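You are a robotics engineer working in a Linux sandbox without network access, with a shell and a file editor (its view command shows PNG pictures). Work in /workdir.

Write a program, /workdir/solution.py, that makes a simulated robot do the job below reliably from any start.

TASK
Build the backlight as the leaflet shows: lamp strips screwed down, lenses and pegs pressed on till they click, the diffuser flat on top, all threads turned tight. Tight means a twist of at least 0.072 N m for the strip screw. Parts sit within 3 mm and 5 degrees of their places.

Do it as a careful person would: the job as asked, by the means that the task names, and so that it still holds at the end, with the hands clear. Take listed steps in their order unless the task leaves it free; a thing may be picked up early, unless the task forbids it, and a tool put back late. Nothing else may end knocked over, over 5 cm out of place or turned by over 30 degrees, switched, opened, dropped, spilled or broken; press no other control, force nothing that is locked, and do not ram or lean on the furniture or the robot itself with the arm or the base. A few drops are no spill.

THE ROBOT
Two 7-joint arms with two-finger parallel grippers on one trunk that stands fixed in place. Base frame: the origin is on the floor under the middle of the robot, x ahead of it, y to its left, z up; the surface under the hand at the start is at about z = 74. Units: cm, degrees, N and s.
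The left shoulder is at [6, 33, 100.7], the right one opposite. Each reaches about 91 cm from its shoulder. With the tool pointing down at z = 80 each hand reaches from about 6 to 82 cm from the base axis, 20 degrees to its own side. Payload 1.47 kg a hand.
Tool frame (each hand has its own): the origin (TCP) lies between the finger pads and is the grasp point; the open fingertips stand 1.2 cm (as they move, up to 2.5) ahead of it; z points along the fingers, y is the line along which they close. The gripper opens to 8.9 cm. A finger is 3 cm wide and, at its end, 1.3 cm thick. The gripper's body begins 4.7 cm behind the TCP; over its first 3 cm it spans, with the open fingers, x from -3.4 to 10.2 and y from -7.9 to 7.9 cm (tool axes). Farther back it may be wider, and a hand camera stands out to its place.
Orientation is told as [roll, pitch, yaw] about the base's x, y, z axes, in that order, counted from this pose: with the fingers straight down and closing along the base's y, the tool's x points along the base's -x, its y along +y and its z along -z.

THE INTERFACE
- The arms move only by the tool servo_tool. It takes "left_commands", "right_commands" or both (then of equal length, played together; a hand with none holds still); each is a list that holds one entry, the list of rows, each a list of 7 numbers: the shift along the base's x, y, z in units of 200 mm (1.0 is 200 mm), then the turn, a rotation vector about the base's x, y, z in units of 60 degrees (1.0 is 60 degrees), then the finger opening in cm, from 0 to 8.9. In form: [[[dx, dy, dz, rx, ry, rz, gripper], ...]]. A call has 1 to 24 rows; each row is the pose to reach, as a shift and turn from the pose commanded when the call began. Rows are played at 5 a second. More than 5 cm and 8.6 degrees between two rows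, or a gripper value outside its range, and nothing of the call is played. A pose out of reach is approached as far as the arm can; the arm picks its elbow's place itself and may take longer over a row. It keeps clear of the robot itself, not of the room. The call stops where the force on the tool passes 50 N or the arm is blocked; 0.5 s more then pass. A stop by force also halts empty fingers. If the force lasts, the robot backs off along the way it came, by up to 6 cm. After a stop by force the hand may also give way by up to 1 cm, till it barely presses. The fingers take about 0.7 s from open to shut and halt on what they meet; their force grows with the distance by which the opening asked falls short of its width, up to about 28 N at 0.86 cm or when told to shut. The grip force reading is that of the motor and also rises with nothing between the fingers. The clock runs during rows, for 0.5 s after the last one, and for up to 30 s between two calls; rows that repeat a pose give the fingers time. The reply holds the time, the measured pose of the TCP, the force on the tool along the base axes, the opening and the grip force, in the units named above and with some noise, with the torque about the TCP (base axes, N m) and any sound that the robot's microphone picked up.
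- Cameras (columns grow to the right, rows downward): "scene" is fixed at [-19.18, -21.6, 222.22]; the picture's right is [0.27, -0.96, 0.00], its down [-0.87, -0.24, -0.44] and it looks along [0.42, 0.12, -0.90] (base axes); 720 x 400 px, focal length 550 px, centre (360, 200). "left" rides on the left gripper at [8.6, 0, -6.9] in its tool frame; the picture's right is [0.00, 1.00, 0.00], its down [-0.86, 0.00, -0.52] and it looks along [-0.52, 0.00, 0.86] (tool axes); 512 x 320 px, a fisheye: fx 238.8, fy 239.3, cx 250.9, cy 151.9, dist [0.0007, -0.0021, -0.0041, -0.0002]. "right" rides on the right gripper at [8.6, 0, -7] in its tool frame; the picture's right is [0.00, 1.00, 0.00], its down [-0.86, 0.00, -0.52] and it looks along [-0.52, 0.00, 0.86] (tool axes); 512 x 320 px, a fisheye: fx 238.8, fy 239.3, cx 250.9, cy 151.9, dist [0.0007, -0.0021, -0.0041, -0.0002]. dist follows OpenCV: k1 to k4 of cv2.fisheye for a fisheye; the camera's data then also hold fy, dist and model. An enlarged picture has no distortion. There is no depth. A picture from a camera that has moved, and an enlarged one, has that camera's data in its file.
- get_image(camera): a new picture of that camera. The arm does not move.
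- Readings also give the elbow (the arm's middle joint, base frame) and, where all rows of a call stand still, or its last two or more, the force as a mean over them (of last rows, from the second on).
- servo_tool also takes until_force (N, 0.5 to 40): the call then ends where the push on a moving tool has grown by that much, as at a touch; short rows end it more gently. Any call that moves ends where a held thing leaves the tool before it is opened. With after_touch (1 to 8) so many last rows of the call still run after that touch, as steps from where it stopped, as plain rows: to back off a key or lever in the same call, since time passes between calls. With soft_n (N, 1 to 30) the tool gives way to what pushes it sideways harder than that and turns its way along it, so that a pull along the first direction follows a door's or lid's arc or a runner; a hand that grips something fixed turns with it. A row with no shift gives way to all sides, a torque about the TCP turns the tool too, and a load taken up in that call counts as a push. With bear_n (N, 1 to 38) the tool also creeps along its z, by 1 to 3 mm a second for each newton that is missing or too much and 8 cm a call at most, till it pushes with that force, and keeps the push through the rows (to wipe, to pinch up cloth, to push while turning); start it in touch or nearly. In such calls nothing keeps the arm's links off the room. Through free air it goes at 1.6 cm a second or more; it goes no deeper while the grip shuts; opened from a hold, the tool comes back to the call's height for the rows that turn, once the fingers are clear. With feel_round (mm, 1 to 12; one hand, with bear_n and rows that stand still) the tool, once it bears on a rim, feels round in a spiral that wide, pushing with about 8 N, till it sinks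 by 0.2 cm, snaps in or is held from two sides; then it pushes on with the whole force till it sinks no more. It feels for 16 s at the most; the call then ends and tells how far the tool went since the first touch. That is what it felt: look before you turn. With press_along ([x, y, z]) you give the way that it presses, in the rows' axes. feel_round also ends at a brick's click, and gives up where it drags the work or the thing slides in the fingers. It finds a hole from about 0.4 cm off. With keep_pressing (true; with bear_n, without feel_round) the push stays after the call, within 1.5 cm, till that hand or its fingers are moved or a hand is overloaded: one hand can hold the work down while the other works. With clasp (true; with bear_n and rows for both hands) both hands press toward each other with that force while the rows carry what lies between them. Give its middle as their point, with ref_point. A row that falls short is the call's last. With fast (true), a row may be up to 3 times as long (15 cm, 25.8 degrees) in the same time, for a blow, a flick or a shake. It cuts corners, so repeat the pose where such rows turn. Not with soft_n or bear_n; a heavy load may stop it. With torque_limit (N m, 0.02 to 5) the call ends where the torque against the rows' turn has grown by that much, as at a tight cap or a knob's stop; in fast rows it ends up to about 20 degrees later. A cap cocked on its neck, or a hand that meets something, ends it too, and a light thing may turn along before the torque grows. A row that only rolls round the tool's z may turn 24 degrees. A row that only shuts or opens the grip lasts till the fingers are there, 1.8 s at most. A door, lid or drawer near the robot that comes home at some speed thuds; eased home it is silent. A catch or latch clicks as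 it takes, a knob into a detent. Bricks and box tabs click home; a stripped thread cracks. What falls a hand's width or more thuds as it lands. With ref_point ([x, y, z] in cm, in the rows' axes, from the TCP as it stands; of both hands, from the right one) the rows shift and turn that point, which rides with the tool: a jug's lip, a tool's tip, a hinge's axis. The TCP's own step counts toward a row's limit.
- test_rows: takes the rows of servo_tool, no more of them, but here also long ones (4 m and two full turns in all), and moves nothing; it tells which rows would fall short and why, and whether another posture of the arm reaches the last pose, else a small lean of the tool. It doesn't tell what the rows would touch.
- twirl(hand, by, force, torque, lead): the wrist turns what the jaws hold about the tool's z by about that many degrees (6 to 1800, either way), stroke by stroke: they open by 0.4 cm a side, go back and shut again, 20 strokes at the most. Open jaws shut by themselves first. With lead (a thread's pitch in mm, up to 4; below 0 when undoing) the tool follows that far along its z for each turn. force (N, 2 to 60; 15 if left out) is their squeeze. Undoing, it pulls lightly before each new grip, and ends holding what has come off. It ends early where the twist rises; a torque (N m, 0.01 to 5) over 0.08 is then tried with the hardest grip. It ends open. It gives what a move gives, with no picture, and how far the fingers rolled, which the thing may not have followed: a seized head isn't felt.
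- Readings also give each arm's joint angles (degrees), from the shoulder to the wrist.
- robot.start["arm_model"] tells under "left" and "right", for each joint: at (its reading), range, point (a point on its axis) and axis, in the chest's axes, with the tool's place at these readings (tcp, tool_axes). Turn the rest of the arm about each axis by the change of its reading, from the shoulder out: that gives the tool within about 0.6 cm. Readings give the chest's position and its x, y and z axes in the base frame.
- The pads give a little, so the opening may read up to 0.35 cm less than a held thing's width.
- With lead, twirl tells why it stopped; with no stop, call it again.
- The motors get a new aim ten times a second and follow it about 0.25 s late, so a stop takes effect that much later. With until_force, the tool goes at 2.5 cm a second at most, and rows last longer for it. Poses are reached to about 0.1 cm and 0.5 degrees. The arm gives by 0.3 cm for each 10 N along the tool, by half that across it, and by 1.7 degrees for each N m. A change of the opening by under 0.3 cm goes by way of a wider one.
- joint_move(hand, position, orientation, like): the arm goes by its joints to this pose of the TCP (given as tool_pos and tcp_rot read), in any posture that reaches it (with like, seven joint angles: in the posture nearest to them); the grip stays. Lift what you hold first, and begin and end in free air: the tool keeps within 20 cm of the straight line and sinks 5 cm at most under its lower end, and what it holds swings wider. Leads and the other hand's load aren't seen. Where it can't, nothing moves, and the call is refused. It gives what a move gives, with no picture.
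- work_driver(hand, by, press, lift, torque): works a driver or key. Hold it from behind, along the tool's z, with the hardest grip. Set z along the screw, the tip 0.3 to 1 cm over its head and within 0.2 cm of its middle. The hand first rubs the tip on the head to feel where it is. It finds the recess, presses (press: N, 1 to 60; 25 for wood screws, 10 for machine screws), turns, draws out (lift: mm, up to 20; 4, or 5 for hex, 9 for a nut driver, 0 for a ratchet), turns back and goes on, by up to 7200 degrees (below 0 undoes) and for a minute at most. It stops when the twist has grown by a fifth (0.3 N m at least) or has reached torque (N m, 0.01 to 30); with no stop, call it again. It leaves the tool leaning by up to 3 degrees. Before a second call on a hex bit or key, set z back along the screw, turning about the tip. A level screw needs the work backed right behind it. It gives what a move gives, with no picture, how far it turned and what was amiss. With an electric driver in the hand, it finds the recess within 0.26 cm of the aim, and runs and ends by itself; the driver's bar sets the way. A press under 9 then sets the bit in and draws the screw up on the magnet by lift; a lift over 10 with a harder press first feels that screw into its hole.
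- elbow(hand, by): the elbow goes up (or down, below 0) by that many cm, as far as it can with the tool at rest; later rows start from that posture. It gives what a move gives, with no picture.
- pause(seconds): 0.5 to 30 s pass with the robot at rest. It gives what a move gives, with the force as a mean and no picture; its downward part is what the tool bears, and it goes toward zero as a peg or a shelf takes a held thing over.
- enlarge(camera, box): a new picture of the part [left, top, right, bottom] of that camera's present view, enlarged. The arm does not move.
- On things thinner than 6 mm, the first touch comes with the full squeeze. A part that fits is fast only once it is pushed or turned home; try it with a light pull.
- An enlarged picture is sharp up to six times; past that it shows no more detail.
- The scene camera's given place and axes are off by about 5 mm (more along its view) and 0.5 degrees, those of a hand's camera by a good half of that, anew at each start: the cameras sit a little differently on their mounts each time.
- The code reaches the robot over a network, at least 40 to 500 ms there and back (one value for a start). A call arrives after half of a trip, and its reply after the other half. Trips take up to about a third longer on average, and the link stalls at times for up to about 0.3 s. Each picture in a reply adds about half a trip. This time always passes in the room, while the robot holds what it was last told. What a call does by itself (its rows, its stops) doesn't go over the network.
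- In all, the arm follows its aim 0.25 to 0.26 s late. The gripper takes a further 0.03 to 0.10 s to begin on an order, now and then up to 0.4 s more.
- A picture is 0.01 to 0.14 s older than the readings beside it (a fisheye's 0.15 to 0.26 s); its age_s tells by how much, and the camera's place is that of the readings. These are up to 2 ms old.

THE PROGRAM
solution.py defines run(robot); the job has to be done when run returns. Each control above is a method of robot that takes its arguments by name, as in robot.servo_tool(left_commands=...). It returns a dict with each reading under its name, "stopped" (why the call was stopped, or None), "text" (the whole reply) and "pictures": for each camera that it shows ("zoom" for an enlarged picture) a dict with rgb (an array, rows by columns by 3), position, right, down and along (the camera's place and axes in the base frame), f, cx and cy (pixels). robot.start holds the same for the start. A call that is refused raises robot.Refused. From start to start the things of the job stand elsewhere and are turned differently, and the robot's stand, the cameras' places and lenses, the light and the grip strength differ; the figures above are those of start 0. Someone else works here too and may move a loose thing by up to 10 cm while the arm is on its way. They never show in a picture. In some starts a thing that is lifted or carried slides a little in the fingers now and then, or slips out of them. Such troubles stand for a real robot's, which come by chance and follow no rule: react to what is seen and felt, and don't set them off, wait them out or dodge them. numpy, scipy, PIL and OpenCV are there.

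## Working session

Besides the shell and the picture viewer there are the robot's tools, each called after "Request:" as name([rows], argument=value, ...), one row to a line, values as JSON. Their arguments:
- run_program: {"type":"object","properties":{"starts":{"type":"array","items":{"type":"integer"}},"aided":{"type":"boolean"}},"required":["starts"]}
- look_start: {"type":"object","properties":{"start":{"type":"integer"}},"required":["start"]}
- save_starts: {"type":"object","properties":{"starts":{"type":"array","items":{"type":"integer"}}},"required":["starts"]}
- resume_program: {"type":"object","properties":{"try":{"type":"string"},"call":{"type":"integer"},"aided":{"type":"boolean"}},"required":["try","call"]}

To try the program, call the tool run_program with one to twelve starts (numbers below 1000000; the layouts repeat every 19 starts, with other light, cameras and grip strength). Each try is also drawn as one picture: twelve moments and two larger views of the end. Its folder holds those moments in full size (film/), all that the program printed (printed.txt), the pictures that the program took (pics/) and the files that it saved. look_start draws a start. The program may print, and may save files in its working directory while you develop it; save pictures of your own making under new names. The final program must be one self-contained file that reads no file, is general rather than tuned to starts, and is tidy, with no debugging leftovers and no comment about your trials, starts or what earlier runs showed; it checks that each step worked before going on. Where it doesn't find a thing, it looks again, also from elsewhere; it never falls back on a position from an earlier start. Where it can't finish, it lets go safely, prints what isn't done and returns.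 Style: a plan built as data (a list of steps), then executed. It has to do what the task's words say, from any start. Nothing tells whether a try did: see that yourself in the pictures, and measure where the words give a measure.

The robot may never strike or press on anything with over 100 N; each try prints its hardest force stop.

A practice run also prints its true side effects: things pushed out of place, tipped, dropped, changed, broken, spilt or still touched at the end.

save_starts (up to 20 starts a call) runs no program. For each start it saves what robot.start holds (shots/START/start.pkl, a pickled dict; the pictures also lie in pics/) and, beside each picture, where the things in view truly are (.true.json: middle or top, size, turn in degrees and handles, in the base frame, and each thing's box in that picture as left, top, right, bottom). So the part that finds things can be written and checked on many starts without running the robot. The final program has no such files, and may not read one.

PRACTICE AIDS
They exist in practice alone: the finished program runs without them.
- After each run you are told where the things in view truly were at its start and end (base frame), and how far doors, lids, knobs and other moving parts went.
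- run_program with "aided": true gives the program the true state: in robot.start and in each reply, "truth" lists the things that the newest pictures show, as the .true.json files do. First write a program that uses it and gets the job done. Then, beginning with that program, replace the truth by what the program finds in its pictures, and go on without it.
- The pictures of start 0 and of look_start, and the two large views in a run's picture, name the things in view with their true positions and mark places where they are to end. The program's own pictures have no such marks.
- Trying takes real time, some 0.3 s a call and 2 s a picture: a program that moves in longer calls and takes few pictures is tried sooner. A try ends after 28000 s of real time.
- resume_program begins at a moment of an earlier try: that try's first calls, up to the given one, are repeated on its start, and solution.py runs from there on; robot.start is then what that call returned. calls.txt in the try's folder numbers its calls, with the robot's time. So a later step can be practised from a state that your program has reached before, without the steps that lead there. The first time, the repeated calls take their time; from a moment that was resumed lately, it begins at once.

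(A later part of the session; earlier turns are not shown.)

```bash
cd /workdir && cat src/final/e_take.py src/final/f_steps.py
```

```text
# ---------------------------------------------------------------- taking a small part

HOVER = 3.5  # how far the hand stands back to look at what it will take or where that goes
PLAY = 0.8  # by how much the fingers open wider than the thing between them
BAYS = [(x, 0, 0) for x in (-8.5, 0, 8.5)]  # pieces of the pan's floor that stay free
OVERLAP = 0.36  # how much of its foot a hand takes of a part that it will hand over
STEM_GAP = 0.45  # fingers come down round a stem this far from the body, then slide up to it


@dataclass
class Grasp:
    purpose: str  # "fit", "move" or "hand over"
    tool: Frame
    width: float
    play: float
    lean: float
    cost: float

    def resemblance(self, blocked):
        """Grows with how near the fingertips come to where they were blocked."""
        tips = fingertips(self.tool, self.width)[:, None]
        misses = np.array([apart(tips, other).min(axis=1).mean() for other in blocked])
        return np.sum(0.5 * (self.lean == 0) + 3 * np.exp(-3 * misses))


def leaning(yaw, lean):
    """The axes of a tool whose back leans toward its camera, which is on the side toward `yaw`."""
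    return turn(Z * yaw) @ turn(Y * lean) @ FLIP


def pinching(frame, yaw, lean, offset, bite):
    """The tool with the frame's origin `offset` from the pads' middle and `bite` behind their ends."""
    up = frame.axes[:, 2]
    side = unit(np.cross(up, heading(yaw)))
    axes = np.c_[np.cross(side, up), side, up] @ leaning(0, lean)
    return Frame(frame.at, axes) @ Frame([-offset, 0, bite - tip_length(2)])


def back(tool, distance):
    return tool @ Frame(Z * -distance)


def fingertips(tool, width):
    """The four corners of the pads' ends, round a thing of this width."""
    return tool([[x, y, tip_length(2)] for x in span(FINGER_HALF_WIDTH) for y in span(width / 2)])


def crowding(tool, width, play, obstacles):
    """Grows as the hand comes near the obstacles, or into them."""
    points = tool(hand_points(width, play))
    gap = min((block.gap(points).min() for block in obstacles), default=1)
    return np.interp(gap, [-3, -0.3, 0, 0.1, 0.25, 0.6], [30, 10, 3.5, 1.4, 0.3, 0])


def grasps_of(part, frame):
    """The ways to take the part as it lies.

    Upright, it can be fitted at once unless the hand has to lean to get at it. Otherwise it is
    taken by its foot and handed over. Any part may also just be moved to a bay.
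    """
    top, level, width = bearing(frame.axes[:, 2]), Frame(frame.at), 2 * part.radius
    floor, grasps = frame.at[2] - part.depth(frame), []

    def add(purpose, cost, frame, yaws, holds, width):
        for yaw, (lean, offset, bite, drawback) in product(yaws, holds):
            tool = pinching(frame, yaw, lean, offset, bite)
            scrape = max(0, floor + 0.05 - fingertips(tool, width)[:, 2].min())
            total = cost + drawback + 0.3 * abs(offset) - lean / 100 + 3 * scrape
            grasps.extend(Grasp(purpose, tool.moved(Z * scrape), width, play, lean, total + narrow)
                          for play, narrow in ((PLAY, 0), (PLAY / 2, 0.4)))

    bite = part.bite if is_standing(frame) else 0.32
    straight = [(0, offset, bite, 0) for offset in np.linspace(-1.2, 1.2, 9)]
    by_corner = [(lean, bite + inset - FINGER_HALF_WIDTH, bite + deeper, 0.6 - 3 * min(inset, deeper))
                 for lean in (-30, -38, -46) for inset, deeper in product((0, 0.1, 0.2), repeat=2)]
    yaws = range(0, 360, 10) if is_standing(frame) else (top, top + 180)
    if is_upright(frame):
        add("fit", 0, frame, yaws, straight, width)
        add("move", 0.4, frame, yaws, by_corner, width)
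        return grasps
    add("move", 1.5, level, yaws, straight + by_corner, width)
    if is_standing(frame):
        by_foot = [(0, offset, OVERLAP - part.foot, 0) for _, offset, _, _ in straight]
        add("hand over", -0.5, level, yaws, by_foot, part.foot_width)
        return grasps
    middle = Frame(frame(Z * (part.h[0] + part.h[-1]) / 2))
    add("move", 2.5, middle, (top + 90, top - 90), straight + by_corner, np.ptp(part.h))
    body = part.half_body + 0.7 * part.radius * abs(frame.axes[2, 2])
    offset = -FINGER_HALF_WIDTH - body + (OVERLAP if part is LENS else -STEM_GAP)
    add("hand over", -0.8, level, [top + 180], [(0, offset, 0.42, 0)], part.foot_width)
    return grasps


class Picker(Bench):
    """Gets small parts into a hand, upright, wherever and however they lie."""

    def examine(self, arm, sighting):
        """Looks at the part from straight above and notes how it lies; no view if it is gone."""
        part, at = sighting.shape, sighting.frame.at
        self.use(arm).peer(at, 24)
        view = arm.zoom(at, 9)
        found = identify(view, part, np.r_[at[:2], self.ground(at)])
        if found and not self.is_fitted(part, found.at):
            sighting.frame = found
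            return view
        self.give_up(sighting)
        if sighting.likeness > SURE:
            self.scan(at)
        return None

    def on_ground(self, view, part, frame):
        """A part that seems to rest on a known surface is as high as that says."""
        height = self.ground(frame.at) + part.depth(frame)
        if abs(height - frame.at[2]) > 0.3:
            return frame
        return Frame(view.cast(view.project(frame.at), height), frame.axes)

    def effort(self, arm, grasp, goal):
        """What speaks against this arm for the grasp."""
        stretch = max(0, -arm.margin(back(grasp.tool, 20).at)) / 2
        swing = abs(wrap(grasp.tool.yaw, arm.outward(grasp.tool.at)) - arm.pose[5]) / 900
        fitter = self.other(arm) if grasp.purpose == "hand over" else arm
        detour = grasp.purpose != "move" and not self.serves(fitter, goal)
        return stretch + swing + 0.9 * detour + 0.5 * (arm is not self.active)

    def serves(self, arm, goal):
        return arm.margin(goal) > 0 or arm.margin(goal) > self.other(arm).margin(goal)

    def choose_grasp(self, sighting, goal):
        """The cheapest arm and grasp within reach; crowding is reckoned only as far as needed."""
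        part, frame = sighting.shape, sighting.frame
        obstacles = self.obstacles(frame.at, frame.at[2] - part.depth(frame))
        ways = [(arm, grasp) for arm, grasp in product(self.arms, grasps_of(part, frame))
                if arm.can_face(grasp.tool) and arm.margin(frame.at) > -12]
        queue = [(way[1].cost + self.effort(*way, goal), False, i) for i, way in enumerate(ways)]
        heapify(queue)
        refused = set()
        while queue:
            cost, complete, i = heappop(queue)
            arm, grasp = ways[i]
            posture = arm, grasp.lean, round(grasp.tool.yaw)
            if not complete:
                cost += crowding(grasp.tool, grasp.width, grasp.play, obstacles)
                heappush(queue, (cost + grasp.resemblance(sighting.blocked), True, i))
            elif posture not in refused:
                if arm.reaches(back(grasp.tool, HOVER), grasp.tool):
                    grasp.crowd = crowding(grasp.tool, grasp.width, grasp.play, obstacles)  #D
                    log("   grasp", arm.side, grasp.purpose, "yaw", grasp.tool.yaw, "lean", grasp.lean, "at", grasp.tool.local(frame.at), "play", grasp.play, "cost", cost, "crowd", grasp.crowd, "refused", len(refused))  #D
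                    return arm, grasp
                refused.add(posture)
        self.give_up(sighting)
        raise Mishap("the hand cannot get at it")

    def reach_in(self, arm, tool, relief=0.08):
        """From hovering to the grasp; tells by how much something kept the fingers from it.

        After a touch they draw back by `relief`, so that they do not jam as they shut.
        """
        for stop, step, force in (back(tool, 1.5), 1.0, 4), (tool, 0.3, 3):
            if arm.move(stop, step=step, until_force=force):
                short = arm.tool.local(tool.at)[2]
                arm.move(back(arm.tool, relief))
                return short
            arm.settle(stop, within=0.07)
        return 0.0

    def pick(self, sighting, goal):
        """Takes the part up, by another grasp if the fingers meet something; gives that grasp."""
        part, at = sighting.shape, sighting.frame.at
        arm, view = self.arm_for(at, goal), None
        arm = arm if arm.margin(at) > 0 else self.arm_for(at)
        for _ in range(8):
            if view is None or arm is not self.active:
                view = self.examine(arm, sighting)
            if view is None:
                return None
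            seen, (arm, grasp) = sighting.frame, self.choose_grasp(sighting, goal)
            if arm is not self.active:
                continue
            arm.travel(back(grasp.tool, HOVER), self.clear_height, grasp.width + grasp.play)
            views = [view, arm.zoom(seen.at, 6.5)]
            near = sight(views[1], part, seen, 3, 0.25)
            middle = crossing(views, [seen.at, near.at]) if near else None
            if near is None or apart(middle, seen.at) > 0.35:
                view = None
                continue
            frame = fit_part(views, part, Frame(middle, seen.axes))
            frame = sighting.frame = self.on_ground(views[1], part, frame)
            note("hover", views, part, frame, seen)  #D
            if frame.axes[:, 2] @ seen.axes[:, 2] < np.cos(np.radians(7)):
                continue
            tool = grasp.tool.moved(frame.at - seen.at)
            if self.reach_in(arm, tool) < 0.13:
                self.forget(sighting)
                if grasp.purpose == "hand over" and part is not LENS and not is_standing(frame):
                    arm.set_grip(grasp.width + 0.4)
                    arm.settle(tool @ Frame(X * -STEM_GAP), within=0.07)
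                arm.grasp(part, frame, grasp.width)
                arm.lean = grasp.lean
                arm.lift()
                return grasp
            log("   blocked", arm.tool.local(tool.at), fingertips(arm.tool, grasp.width)[:, 2].min())  #D
            sighting.blocked.append(fingertips(tool, grasp.width))
            arm.move(back(tool, HOVER), step=1.5)
        self.give_up(sighting)
        raise Mishap("the fingers could not get round it")

    def set_down(self, arm):
        """Puts the held part down in a free bay; a lying one so that either hand can take it."""
        part = arm.load
        bay = min(self.pan(BAYS), key=lambda bay: sum(
            apart(s.frame.at, bay) < 3.5 for s in self.sightings if s.likeness > SURE))

        def awkwardness(yaw):
            top = leaning(yaw, arm.lean) @ arm.held.axes[:, 2]
            return abs(wrap(bearing(top) - 70)) if abs(top[2]) < 0.7 else abs(yaw - arm.outward(bay))

        axes = leaning(min(arm.outward(bay) + np.arange(-135, 136, 5), key=awkwardness), arm.lean)
        arm.carry(Frame(bay + Z * 3.5 - axes @ arm.held.at, axes), self.clear_height)
        arm.shift(Z * -1.8, step=1.0, until_force=3) or arm.shift(Z * -2, step=0.12, until_force=2)
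        self.sightings.append(Sighting(part, arm.tool @ arm.held, 1.0))
        arm.release(arm.opening + PLAY)
        arm.move(back(arm.tool, 4), step=1.5)

    def take_over(self, taker, tool, frame, width):
        """The taker, which hovers at `tool`, grips what the other hand holds; that one lets go."""
        giver = self.other(taker)
        check(self.reach_in(taker, tool, relief=0) < 0.25, "the hands met")
        taker.grasp(giver.load, frame, width)
        taker.lean = 0
        giver.release(giver.opening + 1.5)
        giver.move(back(giver.tool, 8), step=2)
        return self.use(taker)

    def hand_over(self, giver):
        """The giver holds a part by its foot; the other hand takes it by its body, from its top."""
        taker, part, sign = self.other(giver), giver.load, giver.sign
        meeting = Frame(self.pan([-9, 0, 16]), leaning(90 * sign, 45))
        if is_standing(giver.held):
            giver.carry(downward(meeting.at, 0), meeting.at[2])
            meeting.axes = turn(X * -105 * sign) @ FLIP
        giver.carry(meeting @ Frame(-giver.held.at), meeting.at[2] - 3)
        frame = giver.tool @ giver.held
        offset = -1.15 if part is SCREW else 0  # a screw lies askew; the hands would meet
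        tool = pinching(frame, -90 * sign, 0, offset, part.bite)
        self.active = None
        taker.travel(back(tool, 9), 0, 2 * part.radius + PLAY)
        taker.move(back(tool, HOVER), step=2)
        view = taker.zoom(frame.at, 6)
        view.camera = frame.inverse() @ view.camera
        near = sight(view, part, Frame(), 1.6, 0.25)
        check(near, "it has slid in the fingers")
        log("   meeting", tool.local(frame(near.at)) - tool.local(frame.at))  #D
        shift = tool.axes[:, 1] * (frame.axes @ near.at @ tool.axes[:, 1])
        return self.take_over(taker, tool.moved(shift), frame.moved(shift), 2 * part.radius)

    def fetch(self, part, goal):
        """Gets one such part, upright, into a hand that reaches the goal; gives that arm.

        Gives None if a part is found to sit fast at the goal already.
        """
        for _ in range(12):
            sighting = self.next_sighting(part)
            try:
                grasp = self.pick(sighting, goal)
            except Stuck:
                check(apart(sighting.frame.at, goal) < 0.4, "it does not come loose")
                self.active.shift(Z * 4)
                return None
            if grasp and grasp.purpose == "hand over":
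                self.hand_over(self.active)
            if grasp and grasp.purpose != "move" and self.serves(self.active, goal):
                return self.active
            if grasp:
                self.set_down(self.active)
        raise Mishap("none could be taken upright")

# ---------------------------------------------------------------- the steps

TIGHT = 0.12  # N m
EDGE = Frame([-DIFFUSER_HALF[0], -5.5, -DIFFUSER_THICKNESS])  # where the diffuser is held
HOOK_SLOPE, SLIDE_SLOPE = 31, 50  # of the finger as it goes under the plate, and as it slips out
GRIP_SLOPE = 13  # of the plate as the hand shuts; on a steeper one it would creep off the pad
SET_SLOPE = 22  # of the plate as it is set down; this keeps the wrist high over the table


def from_above(spots):
    """The tools, either way round, whose fingertips are at these frames."""
    return [spot @ Frame(Z * tip_length(2), turn(Z * side) @ FLIP)
            for spot in spots for side in (0, 180)]


SIDE_HOLDS = from_above([Frame(Z * -0.7)])  # of the screwdriver; the first one faces its tip
END_HOLD = Frame(X * (-3.2 - tip_length(2)), np.c_[-Y, -Z, X])


def under(plate, slope, opening, depth=2.5):
    """The tool whose lower pad is under the plate's near edge, dipping by `slope` against it."""
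    pad = plate @ EDGE @ Frame(axes=turn(Y * slope) @ turn(Z * 35) @ np.c_[Y, Z, X])
    return pad @ Frame([0, opening / 2, depth - tip_length(opening)])


PINCHED = under(Frame(), 0, DIFFUSER_THICKNESS).inverse()  # the plate in the shut hand


def raised(plate, angle, pivot):
    """The plate with its near edge raised, turned about a line `pivot` beyond its middle."""
< truncated lines 309-455 >
...me."""
        part = arm.load

        def home():
            tool = downward(self.pan([*place, part.seat_z]), yaw)
            return tool.moved(-tool.axes @ arm.held.at)

        self.line_up(arm, lambda: home().moved(Z * (HOVER + 0.3)), part.mark,
                     lambda: [*place, part.mark_z], 5)
        expected = arm.tool @ arm.held
        view = arm.zoom(expected.at, 4.5)
        held = sight(view, part, expected, 1.6, 0.2)
        check(held, "it has slid in the fingers")
        note("held", [view], part, held, expected)  #D
        arm.held = arm.tool.inverse() @ held
        start = home().moved(Z * (part.mark_z - part.seat_z + part.foot + 0.3) + aside)
        arm.move(start, step=1.5, until_force=3)
        arm.settle(start, within=0.04)
        arm.clicked = False
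        arm.shift(Z * (home().at[2] - start.at[2] - 0.3), step=0.15, until_force=3)
        log("   touch", arm.tool.at - home().at)  #D
        return home()

    def press_on(self, part, place):
        goal = self.pan([*place, 0])
        arm = self.fetch(part, goal)
        if arm is None:
            return self.book(part, [*place, part.seat_z])
        yaw = min(self.pan.yaw + np.array([0, 180]), key=lambda yaw: abs(wrap(yaw - arm.outward(goal))))
        home = self.bring_over(arm, place, yaw)
        for options in dict(bear_n=8), dict(bear_n=13), dict(bear_n=14, feel_round=3):
            if not arm.clicked:
                arm.servo([arm.pose] * 6, **options)
                log("   pressed", arm.tool.at - home.at)  #D
        check(arm.clicked, "it did not click")
        self.book(part, [*place, part.seat_z])
        arm.release(2 * part.radius + PLAY)
        arm.shift(Z * 4)

    def start_screw(self, lane):
        """Turns the screw into its hole till a light pull shows that the thread has caught."""
        goal = self.pan([0, lane, 0])
        arm = self.fetch(SCREW, goal)
        if arm is None:
            return self.book(SCREW, [0, lane, SCREW.seat_z])
        for aside in 0 * X, 0 * X, *0.09 * heading(np.array([0, 120, 240])):
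            self.bring_over(arm, (0, lane), arm.outward(goal) + 135, aside)
            axis = Frame(arm.tool(arm.held.at))
            arm.move(*[axis @ Frame(axes=axes) @ axis.inverse() @ arm.tool
                       for axes in spun(-20, -281, -20)], bear_n=4)
            for _ in range(3):
                arm.shift(Z * 0.3, step=0.15, rest=3)
                log("   pull", arm.force[2], arm.tool.at)  #D
                if arm.force[2] < -2:
                    self.book(SCREW, [0, lane, SCREW.seat_z])
                    arm.shift(Z * -0.15)
                    arm.release(2 * SCREW.radius + PLAY)
                    return arm.shift(Z * 4)
        raise Mishap("its thread does not catch")

    # The screwdriver

    def see_driver(self):
        first = self.cradle or (self.mat @ CRADLE if self.mat else self.pan @ Frame(X * -24))
        view, driver = self.see_long(DRIVER, first.at, first.at)
        self.cradle = self.cradle or driver
        at_home = apart(driver.at, self.cradle.at) < 2.5
        return view, driver, at_home and abs(wrap(driver.yaw - self.cradle.yaw)) < 15

    def pick_driver(self, view, driver, arms, holds):
        ways = product(arms, holds, [self.cradle])
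        driver, hold = self.hover_at(view, DRIVER, driver, ways, DRIVER_WIDTH)
        check(self.reach_in(self.active, driver @ hold) < 0.4, "the fingers met something")
        self.grip_long(DRIVER, driver, DRIVER_WIDTH)
        return driver

    def pass_driver(self, taker, hold):
        """The hands close across each other, so that their pads set the handle straight."""
        giver = self.use(self.other(taker))
        meeting = Frame([40, 0, self.table + 18], leaning(90, 65) @ FLIP)
        giver.carry(meeting @ giver.held.inverse(), self.clear_height)
        driver = giver.tool @ giver.held
        self.active = None
        taker.travel(back(driver @ hold, 12), 0, DRIVER_WIDTH + 2.5)
        taker.move(back(driver @ hold, HOVER), step=2)
        self.take_over(taker, driver @ hold, driver, DRIVER_WIDTH)

    def lay_driver(self):
        if self.right.load is DRIVER and self.right.held.axes[2, 0] > 0.7:
            self.pass_driver(self.left, SIDE_HOLDS[0])
        arm = self.use(self.left if self.left.load is DRIVER else self.right)
        arm.carry(self.cradle.moved(Z * 2.5) @ arm.held.inverse(), self.clear_height)
        arm.shift(Z * -3, step=0.25, until_force=2.5)
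        arm.release(DRIVER_WIDTH + 1.0)
        arm.shift(Z * 5)

    def put_driver_back(self):
        """Lays it where it was taken, and fetches it there if it lies elsewhere."""
        for _ in range(3):
            if DRIVER in (self.left.load, self.right.load):
                self.lay_driver()
            view, driver, at_home = self.see_driver()
            if at_home:
                return view, driver
            self.pick_driver(view, driver, self.arms, SIDE_HOLDS)
        raise Mishap("it does not stay in its place")

    def take_driver(self):
        """The left hand takes it up from its place; the right one takes it over by its end."""
        self.cradle = self.pick_driver(*self.put_driver_back(), [self.left], SIDE_HOLDS[:1])
        self.pass_driver(self.right, END_HOLD)

    def aim_driver(self, lane):
        """Finds the tip by a touch on the pan's floor and by sight; sets it just over the screw."""
        arm = self.right
        tip = (arm.held @ DRIVER_TIP).at

        def over(*place):
            tool = downward(self.pan(place), arm.outward(self.pan.at))
            return tool.moved(-tool.axes @ tip)

        self.line_up(arm, lambda: over(0, 0, 3), MIDDLE_HOLES, lambda: [0, 0, 0], 14)
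        arm.shift(Z * -2, step=0.5, until_force=2) or arm.shift(Z * -2.5, step=0.15, until_force=2)
        early = self.pan.local(arm.tool(tip))[2]
        tip, arm.held = tip + Z * early, arm.held.moved(Z * early)
        arm.shift(Z * 2.5)
        bit = sight(arm.zoom(arm.tool(tip - Z), 7), BIT, arm.tool @ Frame(tip), 4, 0.4)
        check(bit, "the screwdriver has slid in the fingers")
        tip = arm.tool.local(bit.at)
        log("   aim", tip, early)  #D
        start = 0, lane, SCREW.seat_z + SCREW.h[-1] + 0.85
        arm.move(over(*start).moved(Z), over(*start), step=1.5)
        arm.point(tip, self.pan(start))

    def tighten(self, lane):
        if self.right.load is not DRIVER:
            self.take_driver()
        for _ in range(5):
            self.aim_driver(lane)
            tight = self.right.drive(TIGHT)
            dev_tight(self, self.right, self.pan([0, lane, 0]))  #D
            self.right.shift(Z * 3, step=1)
            if tight:
                return
        raise Mishap("it does not get tight")

    # The diffuser

    def seat(self):
        """The diffuser's frame when it lies on the pan, with its near edge at the right."""
        return self.pan @ Frame(Z * (PAN_RIM + DIFFUSER_THICKNESS), turn(Z * 180))

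    def swing_out(self):
        """Takes the right hand to where it changes between pointing down and lying flat."""
        self.right.travel(downward(self.right.shoulder + [29, -25, 0], -190), 0, OPEN)

    def pick_diffuser(self, plate):
        """Hooks a finger under the near edge, raises that a little, and shuts the hand on it."""
        arm = self.use(self.right)
        self.swing_out()
        before = under(plate @ Frame(X * -3.5), HOOK_SLOPE, OPEN)
        arm.move(before.moved(Z * 8))
        near = sight(arm.zoom(plate(X * -6), 30), DIFFUSER, plate, 3, 0.5)
        check(near and apart(near.at, plate.at) < 0.7, "it was moved while the hand came")
        hooked = under(plate.moved(Z * -0.3), HOOK_SLOPE, OPEN)
        check(not arm.move(before, hooked, step=1.5, until_force=6), "the finger met something under it")
        arm.move(*[under(raised(plate, angle, 13.5), slope - angle, OPEN)
                   for angle, slope in np.linspace((1, HOOK_SLOPE), (5, GRIP_SLOPE), 5)],
                 step=1.2, swing=4, rest=0)
        reach = tip_length(0) - tip_length(OPEN)  # the fingers get longer as they shut
        arm.servo([arm.pose_of(back(arm.tool, reach * share)) for share in (0.6, 1)], [OPEN, 0])
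        arm.grasp(DIFFUSER, arm.tool @ PINCHED, DIFFUSER_THICKNESS)
        return arm

    def see_held_diffuser(self):
        """The left camera tells how the plate has sagged and slid in the right hand."""
        arm = self.right
        view = self.left.zoom(self.pan([-1, 0, PAN_RIM]), 50)
        guesses = [raised(arm.tool @ arm.held, sag, -DIFFUSER_HALF[0]) for sag in (0, 4, 8)]
        fits = [sight(view, DIFFUSER, guess, 12, 0.2, spun(-16, 16.1, 2)) for guess in guesses]
        fits = [refine([view], DIFFUSER, fit, (X, Y, Z), (X, Y, Z)) for fit in fits if fit]
        plate = max(fits, key=lambda fit: view.match(DIFFUSER, fit), default=None)
        note("held plate", [view], DIFFUSER, plate, arm.tool @ arm.held)  #D
        check(plate and view.match(DIFFUSER, plate) > 0.5, "it is not seen in the hand")
        arm.held = arm.tool.inverse() @ plate
        return plate

    def lower_diffuser(self):
        """With the far edge on the pan: opens the hand, lowers the near edge and slips out."""
        arm, seat = self.right, self.seat()
        plate, hinge = arm.tool @ PINCHED, seat @ Frame(X * DIFFUSER_HALF[0])
        grips = np.linspace(DIFFUSER_THICKNESS, OPEN, 14).tolist()
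        arm.load, arm.grip = None, OPEN
        arm.servo([arm.pose_of(under(plate, 0, grip)) for grip in grips[1:] + [OPEN]], grips)
        fall = np.degrees(np.arcsin(seat.local((plate @ EDGE).at)[2] / (2 * DIFFUSER_HALF[0]))) - 5
        arm.move(*[under(hinge @ Frame(axes=turn(Y * -angle)) @ hinge.inverse() @ plate, slope, OPEN)
                   for angle, slope in np.linspace((0, 0), (fall, fall + SLIDE_SLOPE - plate.tilt), 9)],
                 step=1.2, swing=5)
        away = -seat.axes[:, 0]
        arm.shift(2.6 * away - Z, step=0.5, until_force=5)
        arm.shift(2 * away + Z, step=1)
        arm.shift(Z * 10)
        self.swing_out()
        arm.park()

    def lay_diffuser(self):
        plate = self.locate(DIFFUSER, spun(-45, 135, 2), self.pan([33, 2, 0]), 3.2)
        arm = self.pick_diffuser(plate)
        self.active = self.left
        self.find_pan()
        self.left.peer(self.pan([-8, 0, PAN_RIM]), 40)
        short = self.seat() @ Frame(X * -0.6)
        start = (arm.tool @ arm.held).moved(-2 * plate.axes[:, 0])
        goal = raised(short, SET_SLOPE, DIFFUSER_HALF[0])
        swing = Rotation.from_matrix(goal.axes @ start.axes.T).as_rotvec(degrees=True)
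        way = [start.moved(share * (goal.at - start.at) + Z * 8, share * swing)
               for share in np.linspace(0, 1, 10)]
        arm.move(*[frame @ arm.held.inverse() for frame in way], step=2, swing=4)
        for height in 2.0, 1.3:
            goal = raised(short, self.see_held_diffuser().tilt, DIFFUSER_HALF[0])
            arm.move(goal.moved(Z * height) @ arm.held.inverse(), step=1, swing=2)
        arm.settle(goal.moved(Z * 1.3) @ arm.held.inverse())
        arm.shift(Z * -1.6, step=0.3)
        arm.shift(short.axes[:, 0] * 0.7, step=0.1, until_force=2)
        self.lower_diffuser()

    def nudge_diffuser(self, plate, last):
        """Pushes the plate's edge in where it sticks out most, but not where it was pushed last."""
        seat, (length, width) = self.seat(), DIFFUSER_HALF
        spots = [seat @ Frame(axes=turn(Z * side)) @ Frame([out, share * (half - 5), 0])
                 for side, out, half in zip(range(0, 360, 90), (length, width) * 2, (width, length) * 2)
                 for share in (-1, 0, 1)]

        def excess(spot):
            return spot.local(plate(seat.local(spot.at)))[0]

        spot = max((spot for spot in spots if self.arm_for(spot.at).margin(spot.at) > 0),
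                   key=lambda spot: excess(spot) * (0.5 if apart(spot.at, last) < 1 else 1))
        arm = self.use(self.arm_for(spot.at))
        outside = excess(spot) + 0.8
        tool = downward(spot([outside + FINGER_HALF_WIDTH, 0, tip_length(0) - 0.05]),
                        wrap(2 * spot.yaw, 2 * arm.outward(spot.at)) / 2)
        arm.travel(back(tool, HOVER), self.clear_height, 0)
        if self.reach_in(arm, tool) < 0.3:
            arm.shift(spot.axes[:, 0] * -(outside + 0.25), step=0.15, until_force=5)
            arm.shift(spot.axes[:, 0] * 0.5)
        arm.shift(Z * 4)
        log("   nudged", seat.local(spot.at), excess(spot))  #D
        return spot.at

    def seat_diffuser(self):
        """Looks and feels whether the plate lies flat between the guides; nudges it till it does."""
        seat = self.seat()
        last = seat.at
        for _ in range(10):
            view = self.look_down(seat.at, 36).zoom(seat.at, 46)
            plate = sight(view, DIFFUSER, seat, 12, 0.5, spun(-16, 16.1, 1))
            check(plate, "it is not on the pan")
            if apart(plate.at, seat.at) < 0.6:
                arm = self.use(self.arm_for(seat.at))
                tool = downward(seat.at + Z * tip_length(0), arm.outward(seat.at))
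                arm.travel(back(tool, 2), self.clear_height, 0)
                arm.shift(Z * -2.5, step=0.15, until_force=2)
                height = arm.tool.at[2] - tool.at[2]
                log("   seat", seat.local(plate.at), plate.yaw - seat.yaw, height)  #D
                arm.shift(Z * 5)
                if abs(height) < 0.17:
                    return
            last = self.nudge_diffuser(plate, last)
        raise Mishap("it does not drop between the guides")

    def book(self, shape, place):
        self.fitted.append((shape, place))
        self.wanted[shape] -= 1

    def let_go(self):
        """Takes the hands up and puts down what they still hold."""
        for arm in self.right, self.left:
            if arm is self.active or self.active is None:
                with suppress(Mishap):
                    if arm.move(back(arm.tool, 3), step=1.0, until_force=5):
                        arm.release(min(OPEN, arm.opening + PLAY))
                        arm.move(back(arm.tool, 3), step=1.0, until_force=15)
        for arm in self.arms:
            if arm.load is STRIP:
                self.bridge_strip(self.use(arm))
            elif arm.load is DRIVER:
                self.lay_driver()
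            elif arm.load:
                self.set_down(self.use(arm))

    def recover(self):
        """After a mishap: hands free, and a fresh look round where it happened."""
        self.trouble = (self.active or self.left).tool.at
        self.let_go()
        if any(self.wanted.values()):
            self.find_pan()
        if not self.wanted[STRIP] and any(self.wanted.values()):
            self.scan(self.trouble)

    def withdraw(self):
        with suppress(Mishap):
            self.let_go()
        for arm in self.arms:
            with suppress(Mishap):
                arm.park()
```

```bash
cd /workdir && cat src/final/g_run.py src/final/z_dev.py; cat build.sh resume.sh lg.sh
```

```text
# ---------------------------------------------------------------- the plan

ATTEMPTS = 8


def make_plan():
    """The leaflet's steps in their order: what is to be done, the step, and its arguments."""
    return [
        ("find the pan and set the cameras right", Job.get_ready, ()),
        *[("lay a lamp strip on its pins", Job.lay_strip, (lane,)) for lane in LANES],
        *[("start a screw by hand", Job.start_screw, (lane,)) for lane in LANES],
        *[("turn a screw tight", Job.tighten, (lane,)) for lane in LANES],
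        ("put the screwdriver back", Job.put_driver_back, ()),
        *[("press a lens on", Job.press_on, (LENS, (x, lane))) for x in LEDS for lane in LANES],
        *[("press a peg in", Job.press_on, (PEG, (x, 0))) for x in PEG_HOLES],
        ("lay the diffuser on top", Job.lay_diffuser, ()),
        ("seat the diffuser between the guides", Job.seat_diffuser, ()),
    ]


def carry_out(job, task, step, arguments):
    for _ in range(ATTEMPTS):
        try:
            log("==", task, arguments[-1:])  #D
            step(job, *arguments)
            return True
        except Mishap as mishap:
            print(f"{task}: {mishap}")
            log("!! MISHAP", task, mishap)  #D
        try:
            job.recover()
        except Mishap as mishap:
            print(f"while recovering: {mishap}")
            log("!! RECOVER", mishap)  #D
    return False


def run(robot):
    robot = Recorder(robot)  #D
    job, plan = Job(robot), make_plan()
    plan = dev_plan(job, plan)  #D
    while plan and carry_out(job, *plan[0]):
        plan.pop(0)
        job.trouble = None
        checkpoint(job, plan)  #D
    job.withdraw()
    for task, _, _ in plan:
        print("Not done:", task)

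# ======== dev hooks
import pickle, time, os, traceback
T0=time.time(); OUT=open('out.txt','w',buffering=1); REC=None
def _r(x):
    if isinstance(x,(np.ndarray,float,np.floating)): return np.round(np.asarray(x,float),2).tolist()
    return x
def log(*a): print(*[_r(x) for x in a],file=OUT)
class Recorder:
    def __init__(s,robot):
        global REC; REC=s
        s.r=robot; s.start=robot.start; s.Refused=robot.Refused; s.n=0; s.t=0; s.truth={}; s.last=[]; s.f=open('pics.pkl','wb'); s.k=0
    def __getattr__(s,name):
        def call(**kw):
            s.n+=1
            r=getattr(s.r,name)(**kw); s.t=r.get('time',s.t)
            for k,p in r.get('pictures',{}).items():
                if name in('enlarge','get_image'):
                    s.k+=1; p['id']=s.k; p['truth']=r.get('truth') or []
                    q=dict(p); q['rgb']=cv2.imencode('.jpg',p['rgb'],[1,97])[1]; q['side']=kw['camera']; q['fix']=FIXES.get(kw['camera'],lambda:0)()
                    pickle.dump(q,s.f); s.f.flush()
                    for t in p['truth']: s.truth[t['name'],tuple(np.round(t['centre'],0))]=t
            return r
        return call
FIXES={}
def name_of(shape): return getattr(shape,'name',None) or [k for k,v in globals().items() if v is shape][0]
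TRUE={'lens':'lamp lens','peg':'support peg','screw':'strip screw','STRIP':'lamp strip','PAN':'backlight pan','PAN_MARKS':'backlight pan','DIFFUSER':'diffuser plate'}
def note(tag,views,shape,frame,expected=None):
    n=name_of(shape); ids=[v.picture.get('id') for v in views]
    if frame is None: return log('  ',tag,n,ids,'NONE')
    with open('fits.pkl','ab') as f: pickle.dump((tag,n,ids,frame.at,frame.axes),f)
    tt=[t for t in views[-1].picture.get('truth',[]) if t['name']==TRUE.get(n) and apart(t['centre'],frame.at)<3]
    t=min(tt,key=lambda t:apart(t['centre'],frame.at)) if tt else None
    sc=[round(float(shape.likeness(v,frame) if hasattr(shape,'likeness') else v.match(shape,frame)),2) for v in views]
    log('  ',tag,n,ids,sc,frame.at,'y%.1f t%.0f'%(frame.yaw,frame.tilt),*(['d',frame.at-expected.at] if expected else []),*(['TRUE',t['centre'][:2],t['foot_top_z'],t['yaw'],t['tilt']] if t else []))
def _say(s,o):
    extra=[l for l in s.reply['text'].split('\n') if not l.startswith(('left','right','chest','time')) and 'asked' not in l]
    log('   >',s.side[0],o,s.pose,'F',np.array(s.reply[s.side+'_contact_force']),'w',s.opening,'STOP' if s.reply['stopped'] else '',*[e[:300] for e in extra])
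Arm.say=_say
def report(job):
    for shape in SCREW,LENS,PEG:
        n=name_of(shape); T=[t for t in REC.truth.values() if t['name']==TRUE[n]]
        S=sorted((s for s in job.sightings if s.shape is shape),key=lambda s:-s.likeness)
        log('  seen',n,' '.join('%.2f%s%s'%(s.likeness,'L'*int(s.frame.tilt>40),'*' if any(apart(s.frame.at,t['centre'])<1.2 for t in T) else '(%.0f,%.0f)'%tuple(s.frame.at[:2])) for s in S[:job.wanted[shape]+6]))
        log('    true',[(*t['centre'][:2],t['foot_top_z'][0],t['tilt']) for t in T])
def state(job,plan):
    if not job.mat: return {}
    f=lambda F:(F.at.tolist(),F.axes.tolist())
    return dict(left=len(plan),table=float(job.table),pan=f(job.pan),fix=[a.fix.tolist() for a in job.arms],active=(job.active or job.left).side,
      fitted=[(name_of(s),list(map(float,p))) for s,p in job.fitted],sightings=[(name_of(s.shape),f(s.frame),float(s.likeness)) for s in job.sightings],surveys=job.surveys,mat=f(job.mat),cradle=job.cradle and f(job.cradle),loads=[a.load and (name_of(a.load),f(a.held)) for a in job.arms],grips=[float(a.grip) for a in job.arms])
def checkpoint(job,plan):
    log('-- done; call',REC.n,'t',REC.t,'rt',round(time.time()-T0))
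    with open('states.txt','a') as f: f.write(repr((REC.n,state(job,plan)))+'\n')
def dev_plan(job,plan):
    for a in job.arms: FIXES[a.side]=lambda a=a:a.fix.copy()
    if 'STATE' in globals():
        S=STATE; sh=lambda n:globals()[n.upper()]; F=lambda f:Frame(f[0],np.array(f[1]))
        job.table=S['table']; job.pan=F(S['pan']); job.active=getattr(job,S['active']); job.surveys=S['surveys']
        for a,x,g in zip(job.arms,S['fix'],S['grips']): a.fix=np.array(x); a.grip=g
        job.mat=F(S['mat']); job.cradle=S['cradle'] and F(S['cradle'])
        for a,l in zip(job.arms,S['loads']):
            if l: a.load,a.held=sh(l[0]),F(l[1])
        for n,p in S['fitted']: job.book(sh(n),p)
        job.sightings=[Sighting(sh(n),F(f),l) for n,f,l in S['sightings']]
        plan=plan[len(plan)-S['left']:]
    return dev_filter(job,plan) if 'dev_filter' in globals() else plan
def dev_tight(job,arm,hole): pass
_run=run
def run(robot):
    try: _run(robot)
    except Exception: log(traceback.format_exc()); print("CRASH")
#!/bin/bash
# build.sh dev [extra.py ...] | build.sh final
cd /workdir/src/final
if [ "$1" = final ]; then cat [a-g]_*.py | grep -v '#D$' > /workdir/solution.py
else shift; cat [a-g]_*.py z_dev.py > /workdir/solution.py; for f in "$@"; do cat /workdir/$f >> /workdir/solution.py; done; fi
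cd /workdir && python3 -m py_compile solution.py && python3 -m pyflakes solution.py 2>/dev/null | head; wc -l solution.py
#!/bin/bash
# resume.sh RUNDIR call [extra.py]: build with the state at that call
cd /workdir; python3 - <<P
for l in open('runs/$1/states.txt'):
    n,S=eval(l)
    if n==$2: open('tmp/state.py','w').write('STATE='+repr(S)+'\n'); print('ok')
P
./build.sh dev tmp/state.py $3
#!/bin/bash
# lg.sh RUN from to
sed -n "${2:-1},${3:-9999}p" /workdir/runs/$1/out.txt | sed -e 's/, /,/g' -e "s/'until_force'/uf/; s/'torque_limit'/tq/; s/'bear_n'/bn/; s/^   //; s/\.0\b//g" | cut -c1-${W:-190}
```

```bash
cd /workdir && sed -n 25,185p src/final/f_steps.py
```

```text
PINCHED = under(Frame(), 0, DIFFUSER_THICKNESS).inverse()  # the plate in the shut hand


def raised(plate, angle, pivot):
    """The plate with its near edge raised, turned about a line `pivot` beyond its middle."""
    return plate @ Frame(X * pivot, turn(Y * angle)) @ Frame(X * -pivot)


class Job(Picker):
    """The steps of the job. Each raises Mishap unless it has worked."""

    def get_ready(self):
        self.find_pan()
        self.feel_floor()
        for arm in self.active, self.other(self.active):
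            self.calibrate(arm)
        self.find_mat()

    def line_up(self, arm, hover, mark, place, size):
        """Hovers over the pan and corrects the pan's place by a mark; finds it anew if it is gone."""
        for _ in range(3):
            self.use(arm).carry(hover(), self.clear_height)
            expected = self.pan @ Frame(place())
            found = sight(arm.zoom(expected.at, size), mark, expected, 1.6, 0.45)
            if found and apart(found.at, expected.at) < 0.7:
                self.pan = self.pan.moved(found.at - expected.at)
                return
            self.find_pan()
        raise Mishap("its place in the pan was not seen")

    # Long things: the strips and the screwdriver

    def see_long(self, shape, first, goal):
        """Finds it, and tells from a closer look which end is which."""
        frame = self.locate(shape, spun(0, 360, 2), first, 2.0)
        arm = self.use(self.arm_for(frame.at, goal))
        arm.peer(frame.at, 34)
        view = arm.zoom(frame.at, 31)
        frame = sight(view, shape, frame, 3, 0.5, spun(-2, 2.1, 0.5) + spun(178, 182.1, 0.5))
        check(frame, "it is not where it was seen")
        return view, with_slope([view], shape, frame)

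    def hover_at(self, view, shape, frame, ways, width):
        """Hovers at the best of the ways (arm, hold, goal) and looks again; gives frame and hold."""
        pegs = search(view, PEG, UPRIGHT, frame.at - Z * 0.5, 14, 0.06, 0.45)
        obstacles = self.obstacles(frame.at, frame.at[2] - STRIP_TOP)
        obstacles += [PEG.block(peg) for _, peg in pegs if PEG.likeness(view, peg) > 0.45]

        def risk(way):
            arm, hold, goal = way
            tight = crowding(frame @ hold, width, PLAY, obstacles)
            tried = sum(max(0, 4 - apart(frame(hold.at), spot)) for spot in self.fumbles)
            stretch = max(0, 3 - arm.margin(frame(hold.at), goal(hold.at)))
            swing = abs(arm.pose_of(goal @ hold)[5] - arm.pose_of(frame @ hold)[5]) / 50
            lopsided = 0.02 * abs(hold.at[0])
            return tight + tried + stretch + swing + lopsided + 0.3 * (arm is not self.active)

        ways = [(arm, hold, goal) for arm, hold, goal in ways
                if arm.can_face(frame @ hold) and arm.can_face(goal @ hold)]
        check(ways, "the hand cannot turn it far enough")
        arm, hold, _ = min(ways, key=risk)
        self.use(arm).travel(back(frame @ hold, HOVER), self.clear_height, width + 1.0)
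        views = [view, arm.zoom(frame(hold.at * X), 14)]
        near = sight(views[1], shape, frame, 2, 0.45)
        check(near, "it was moved while the hand came")
        frame = Frame(crossing(views, [frame.at, near.at]), frame.axes)
        frame = refine(views, shape, frame, (X, Y, Z), [frame.axes[:, 1], Z], (3.0, 1.2))
        note("long", views, shape, frame)  #D
        return frame, hold

    def grip_long(self, shape, frame, width):
        self.fumbles.append(self.active.tool.at)
        self.active.grasp(shape, frame, width)
        self.active.lift()
        self.fumbles = []

    def hover_at_strip(self, view, strip, spots, goals):
        ways = product(self.arms, from_above(spots), goals)
        return self.hover_at(view, STRIP, strip, ways, STRIP_WIDTH)

    def bridges(self):
        """Where a strip can wait, across the pan's walls."""
        return [self.pan @ Frame([-8, 0, PAN_RIM + STRIP_TOP], axes) for axes in spun(-90, 91, 180)]

    def bridge_strip(self, arm):
        tool = min((bridge @ arm.held.inverse() for bridge in self.bridges()),
                   key=lambda tool: abs(arm.pose_of(tool)[5] - arm.pose[5]))
        arm.carry(tool.moved(Z * 2), self.clear_height + 1)
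        arm.shift(Z * -2, step=0.3, until_force=3)
        arm.release(STRIP_WIDTH + PLAY)
        arm.shift(Z * 4)

    def pick_strip(self, goal):
        """A strip that lies flat is too thin to grip; it is first propped up by its connector."""
        spots = [Frame([along, 0, -0.35]) for along in np.arange(-6, 4.6, 1.5)]
        for _ in range(2):
            view, strip = self.see_long(STRIP, self.pan([-40, 3, 0]), goal.at)
            strip, hold = self.hover_at_strip(view, strip, spots, [goal])
            arm = self.active
            propped = strip.at[2] > self.ground(strip.at) + 0.5 and len(self.fumbles) % 2 == 0
            if propped and self.reach_in(arm, strip @ hold) < 0.1:
                self.grip_long(STRIP, strip, STRIP_WIDTH)
                return arm
            arm.shift(Z * 3)
            strip, hold = self.hover_at_strip(view, strip, [CONNECTOR], self.bridges())
            check(self.reach_in(self.active, strip @ hold) < 0.3, "the fingers met something")
            self.grip_long(STRIP, strip, CONNECTOR_WIDTH)
            self.bridge_strip(self.active)
            self.trouble = self.pan.at
        raise Mishap("the fingers met something beside the strip")

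    def lower_strip(self, arm, tool):
        """Down onto the pins; if it lands on top of them, it is rubbed round till it sinks."""
        arm.move(tool.moved(Z * 1.1), step=1.5)
        arm.settle(tool.moved(Z * 1.1))
        arm.shift(Z * -1.3, step=0.2, until_force=3)
        for radius in 0.12, 0.22:
            height = arm.tool.at[2] - tool.at[2]
            log("   strip height", arm.tool.at - tool.at)  #D
            if height > 0.3:
                rub = [tool.moved(radius * heading(50 * k) + Z * height, Z * 4 * radius * np.sin(1.3 * k))
                       for k in range(20)]
                arm.move(*rub, tool.moved(Z * height), bear_n=2)
        log("   strip height", arm.tool.at - tool.at)  #D

    def lay_strip(self, lane):
        place = Frame([0, lane, STRIP_TOP])
        arm = self.pick_strip(self.pan @ place)
        self.line_up(arm, lambda: (self.pan @ place @ arm.held.inverse()).moved(Z * (HOVER + 1)),
                     HOLE, lambda: [4.5 * np.sign(arm.held.axes[0, 0]), 0, 0], 16)
        expected = arm.tool @ arm.held
        view = arm.zoom(arm.tool([5, 0, arm.held.at[2]]), 12)
        held = sight(view, STRIP, expected, 5, 0.2)
        held = held and with_slope([view], STRIP, held)
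        note("held strip", [view], STRIP, held, expected)  #D
        check(held and view.match(STRIP, held) > 0.45, "the strip has slid in the fingers")
        arm.held = arm.tool.inverse() @ held
        self.lower_strip(arm, self.pan @ place @ arm.held.inverse())
        arm.release(STRIP_WIDTH + PLAY)
        arm.shift(Z * 4)
        view = self.find_pan()
        strip = sight(view, STRIP, self.pan @ place, 1.5, 0.5, spun(-1.5, 1.6, 0.5))
        check(strip, "the strip is not in its place")
        ends = [[x, 0, 0] for x in PINS]
        log("   strip ends", apart(strip(ends), (self.pan @ place)(ends)))  #D
        check(apart(strip(ends), (self.pan @ place)(ends)).max() < 0.17, "the strip is off its pins")
        self.book(STRIP, place.at)

    # Lenses, pegs and screws

    def bring_over(self, arm, place, yaw, aside=(0, 0, 0)):
        """Lowers the held part onto its place till it touches; gives the tool with the part home."""
        part = arm.load

        def home():
            tool = downward(self.pan([*place, part.seat_z]), yaw)
            return tool.moved(-tool.axes @ arm.held.at)

        self.line_up(arm, lambda: home().moved(Z * (HOVER + 0.3)), part.mark,
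```

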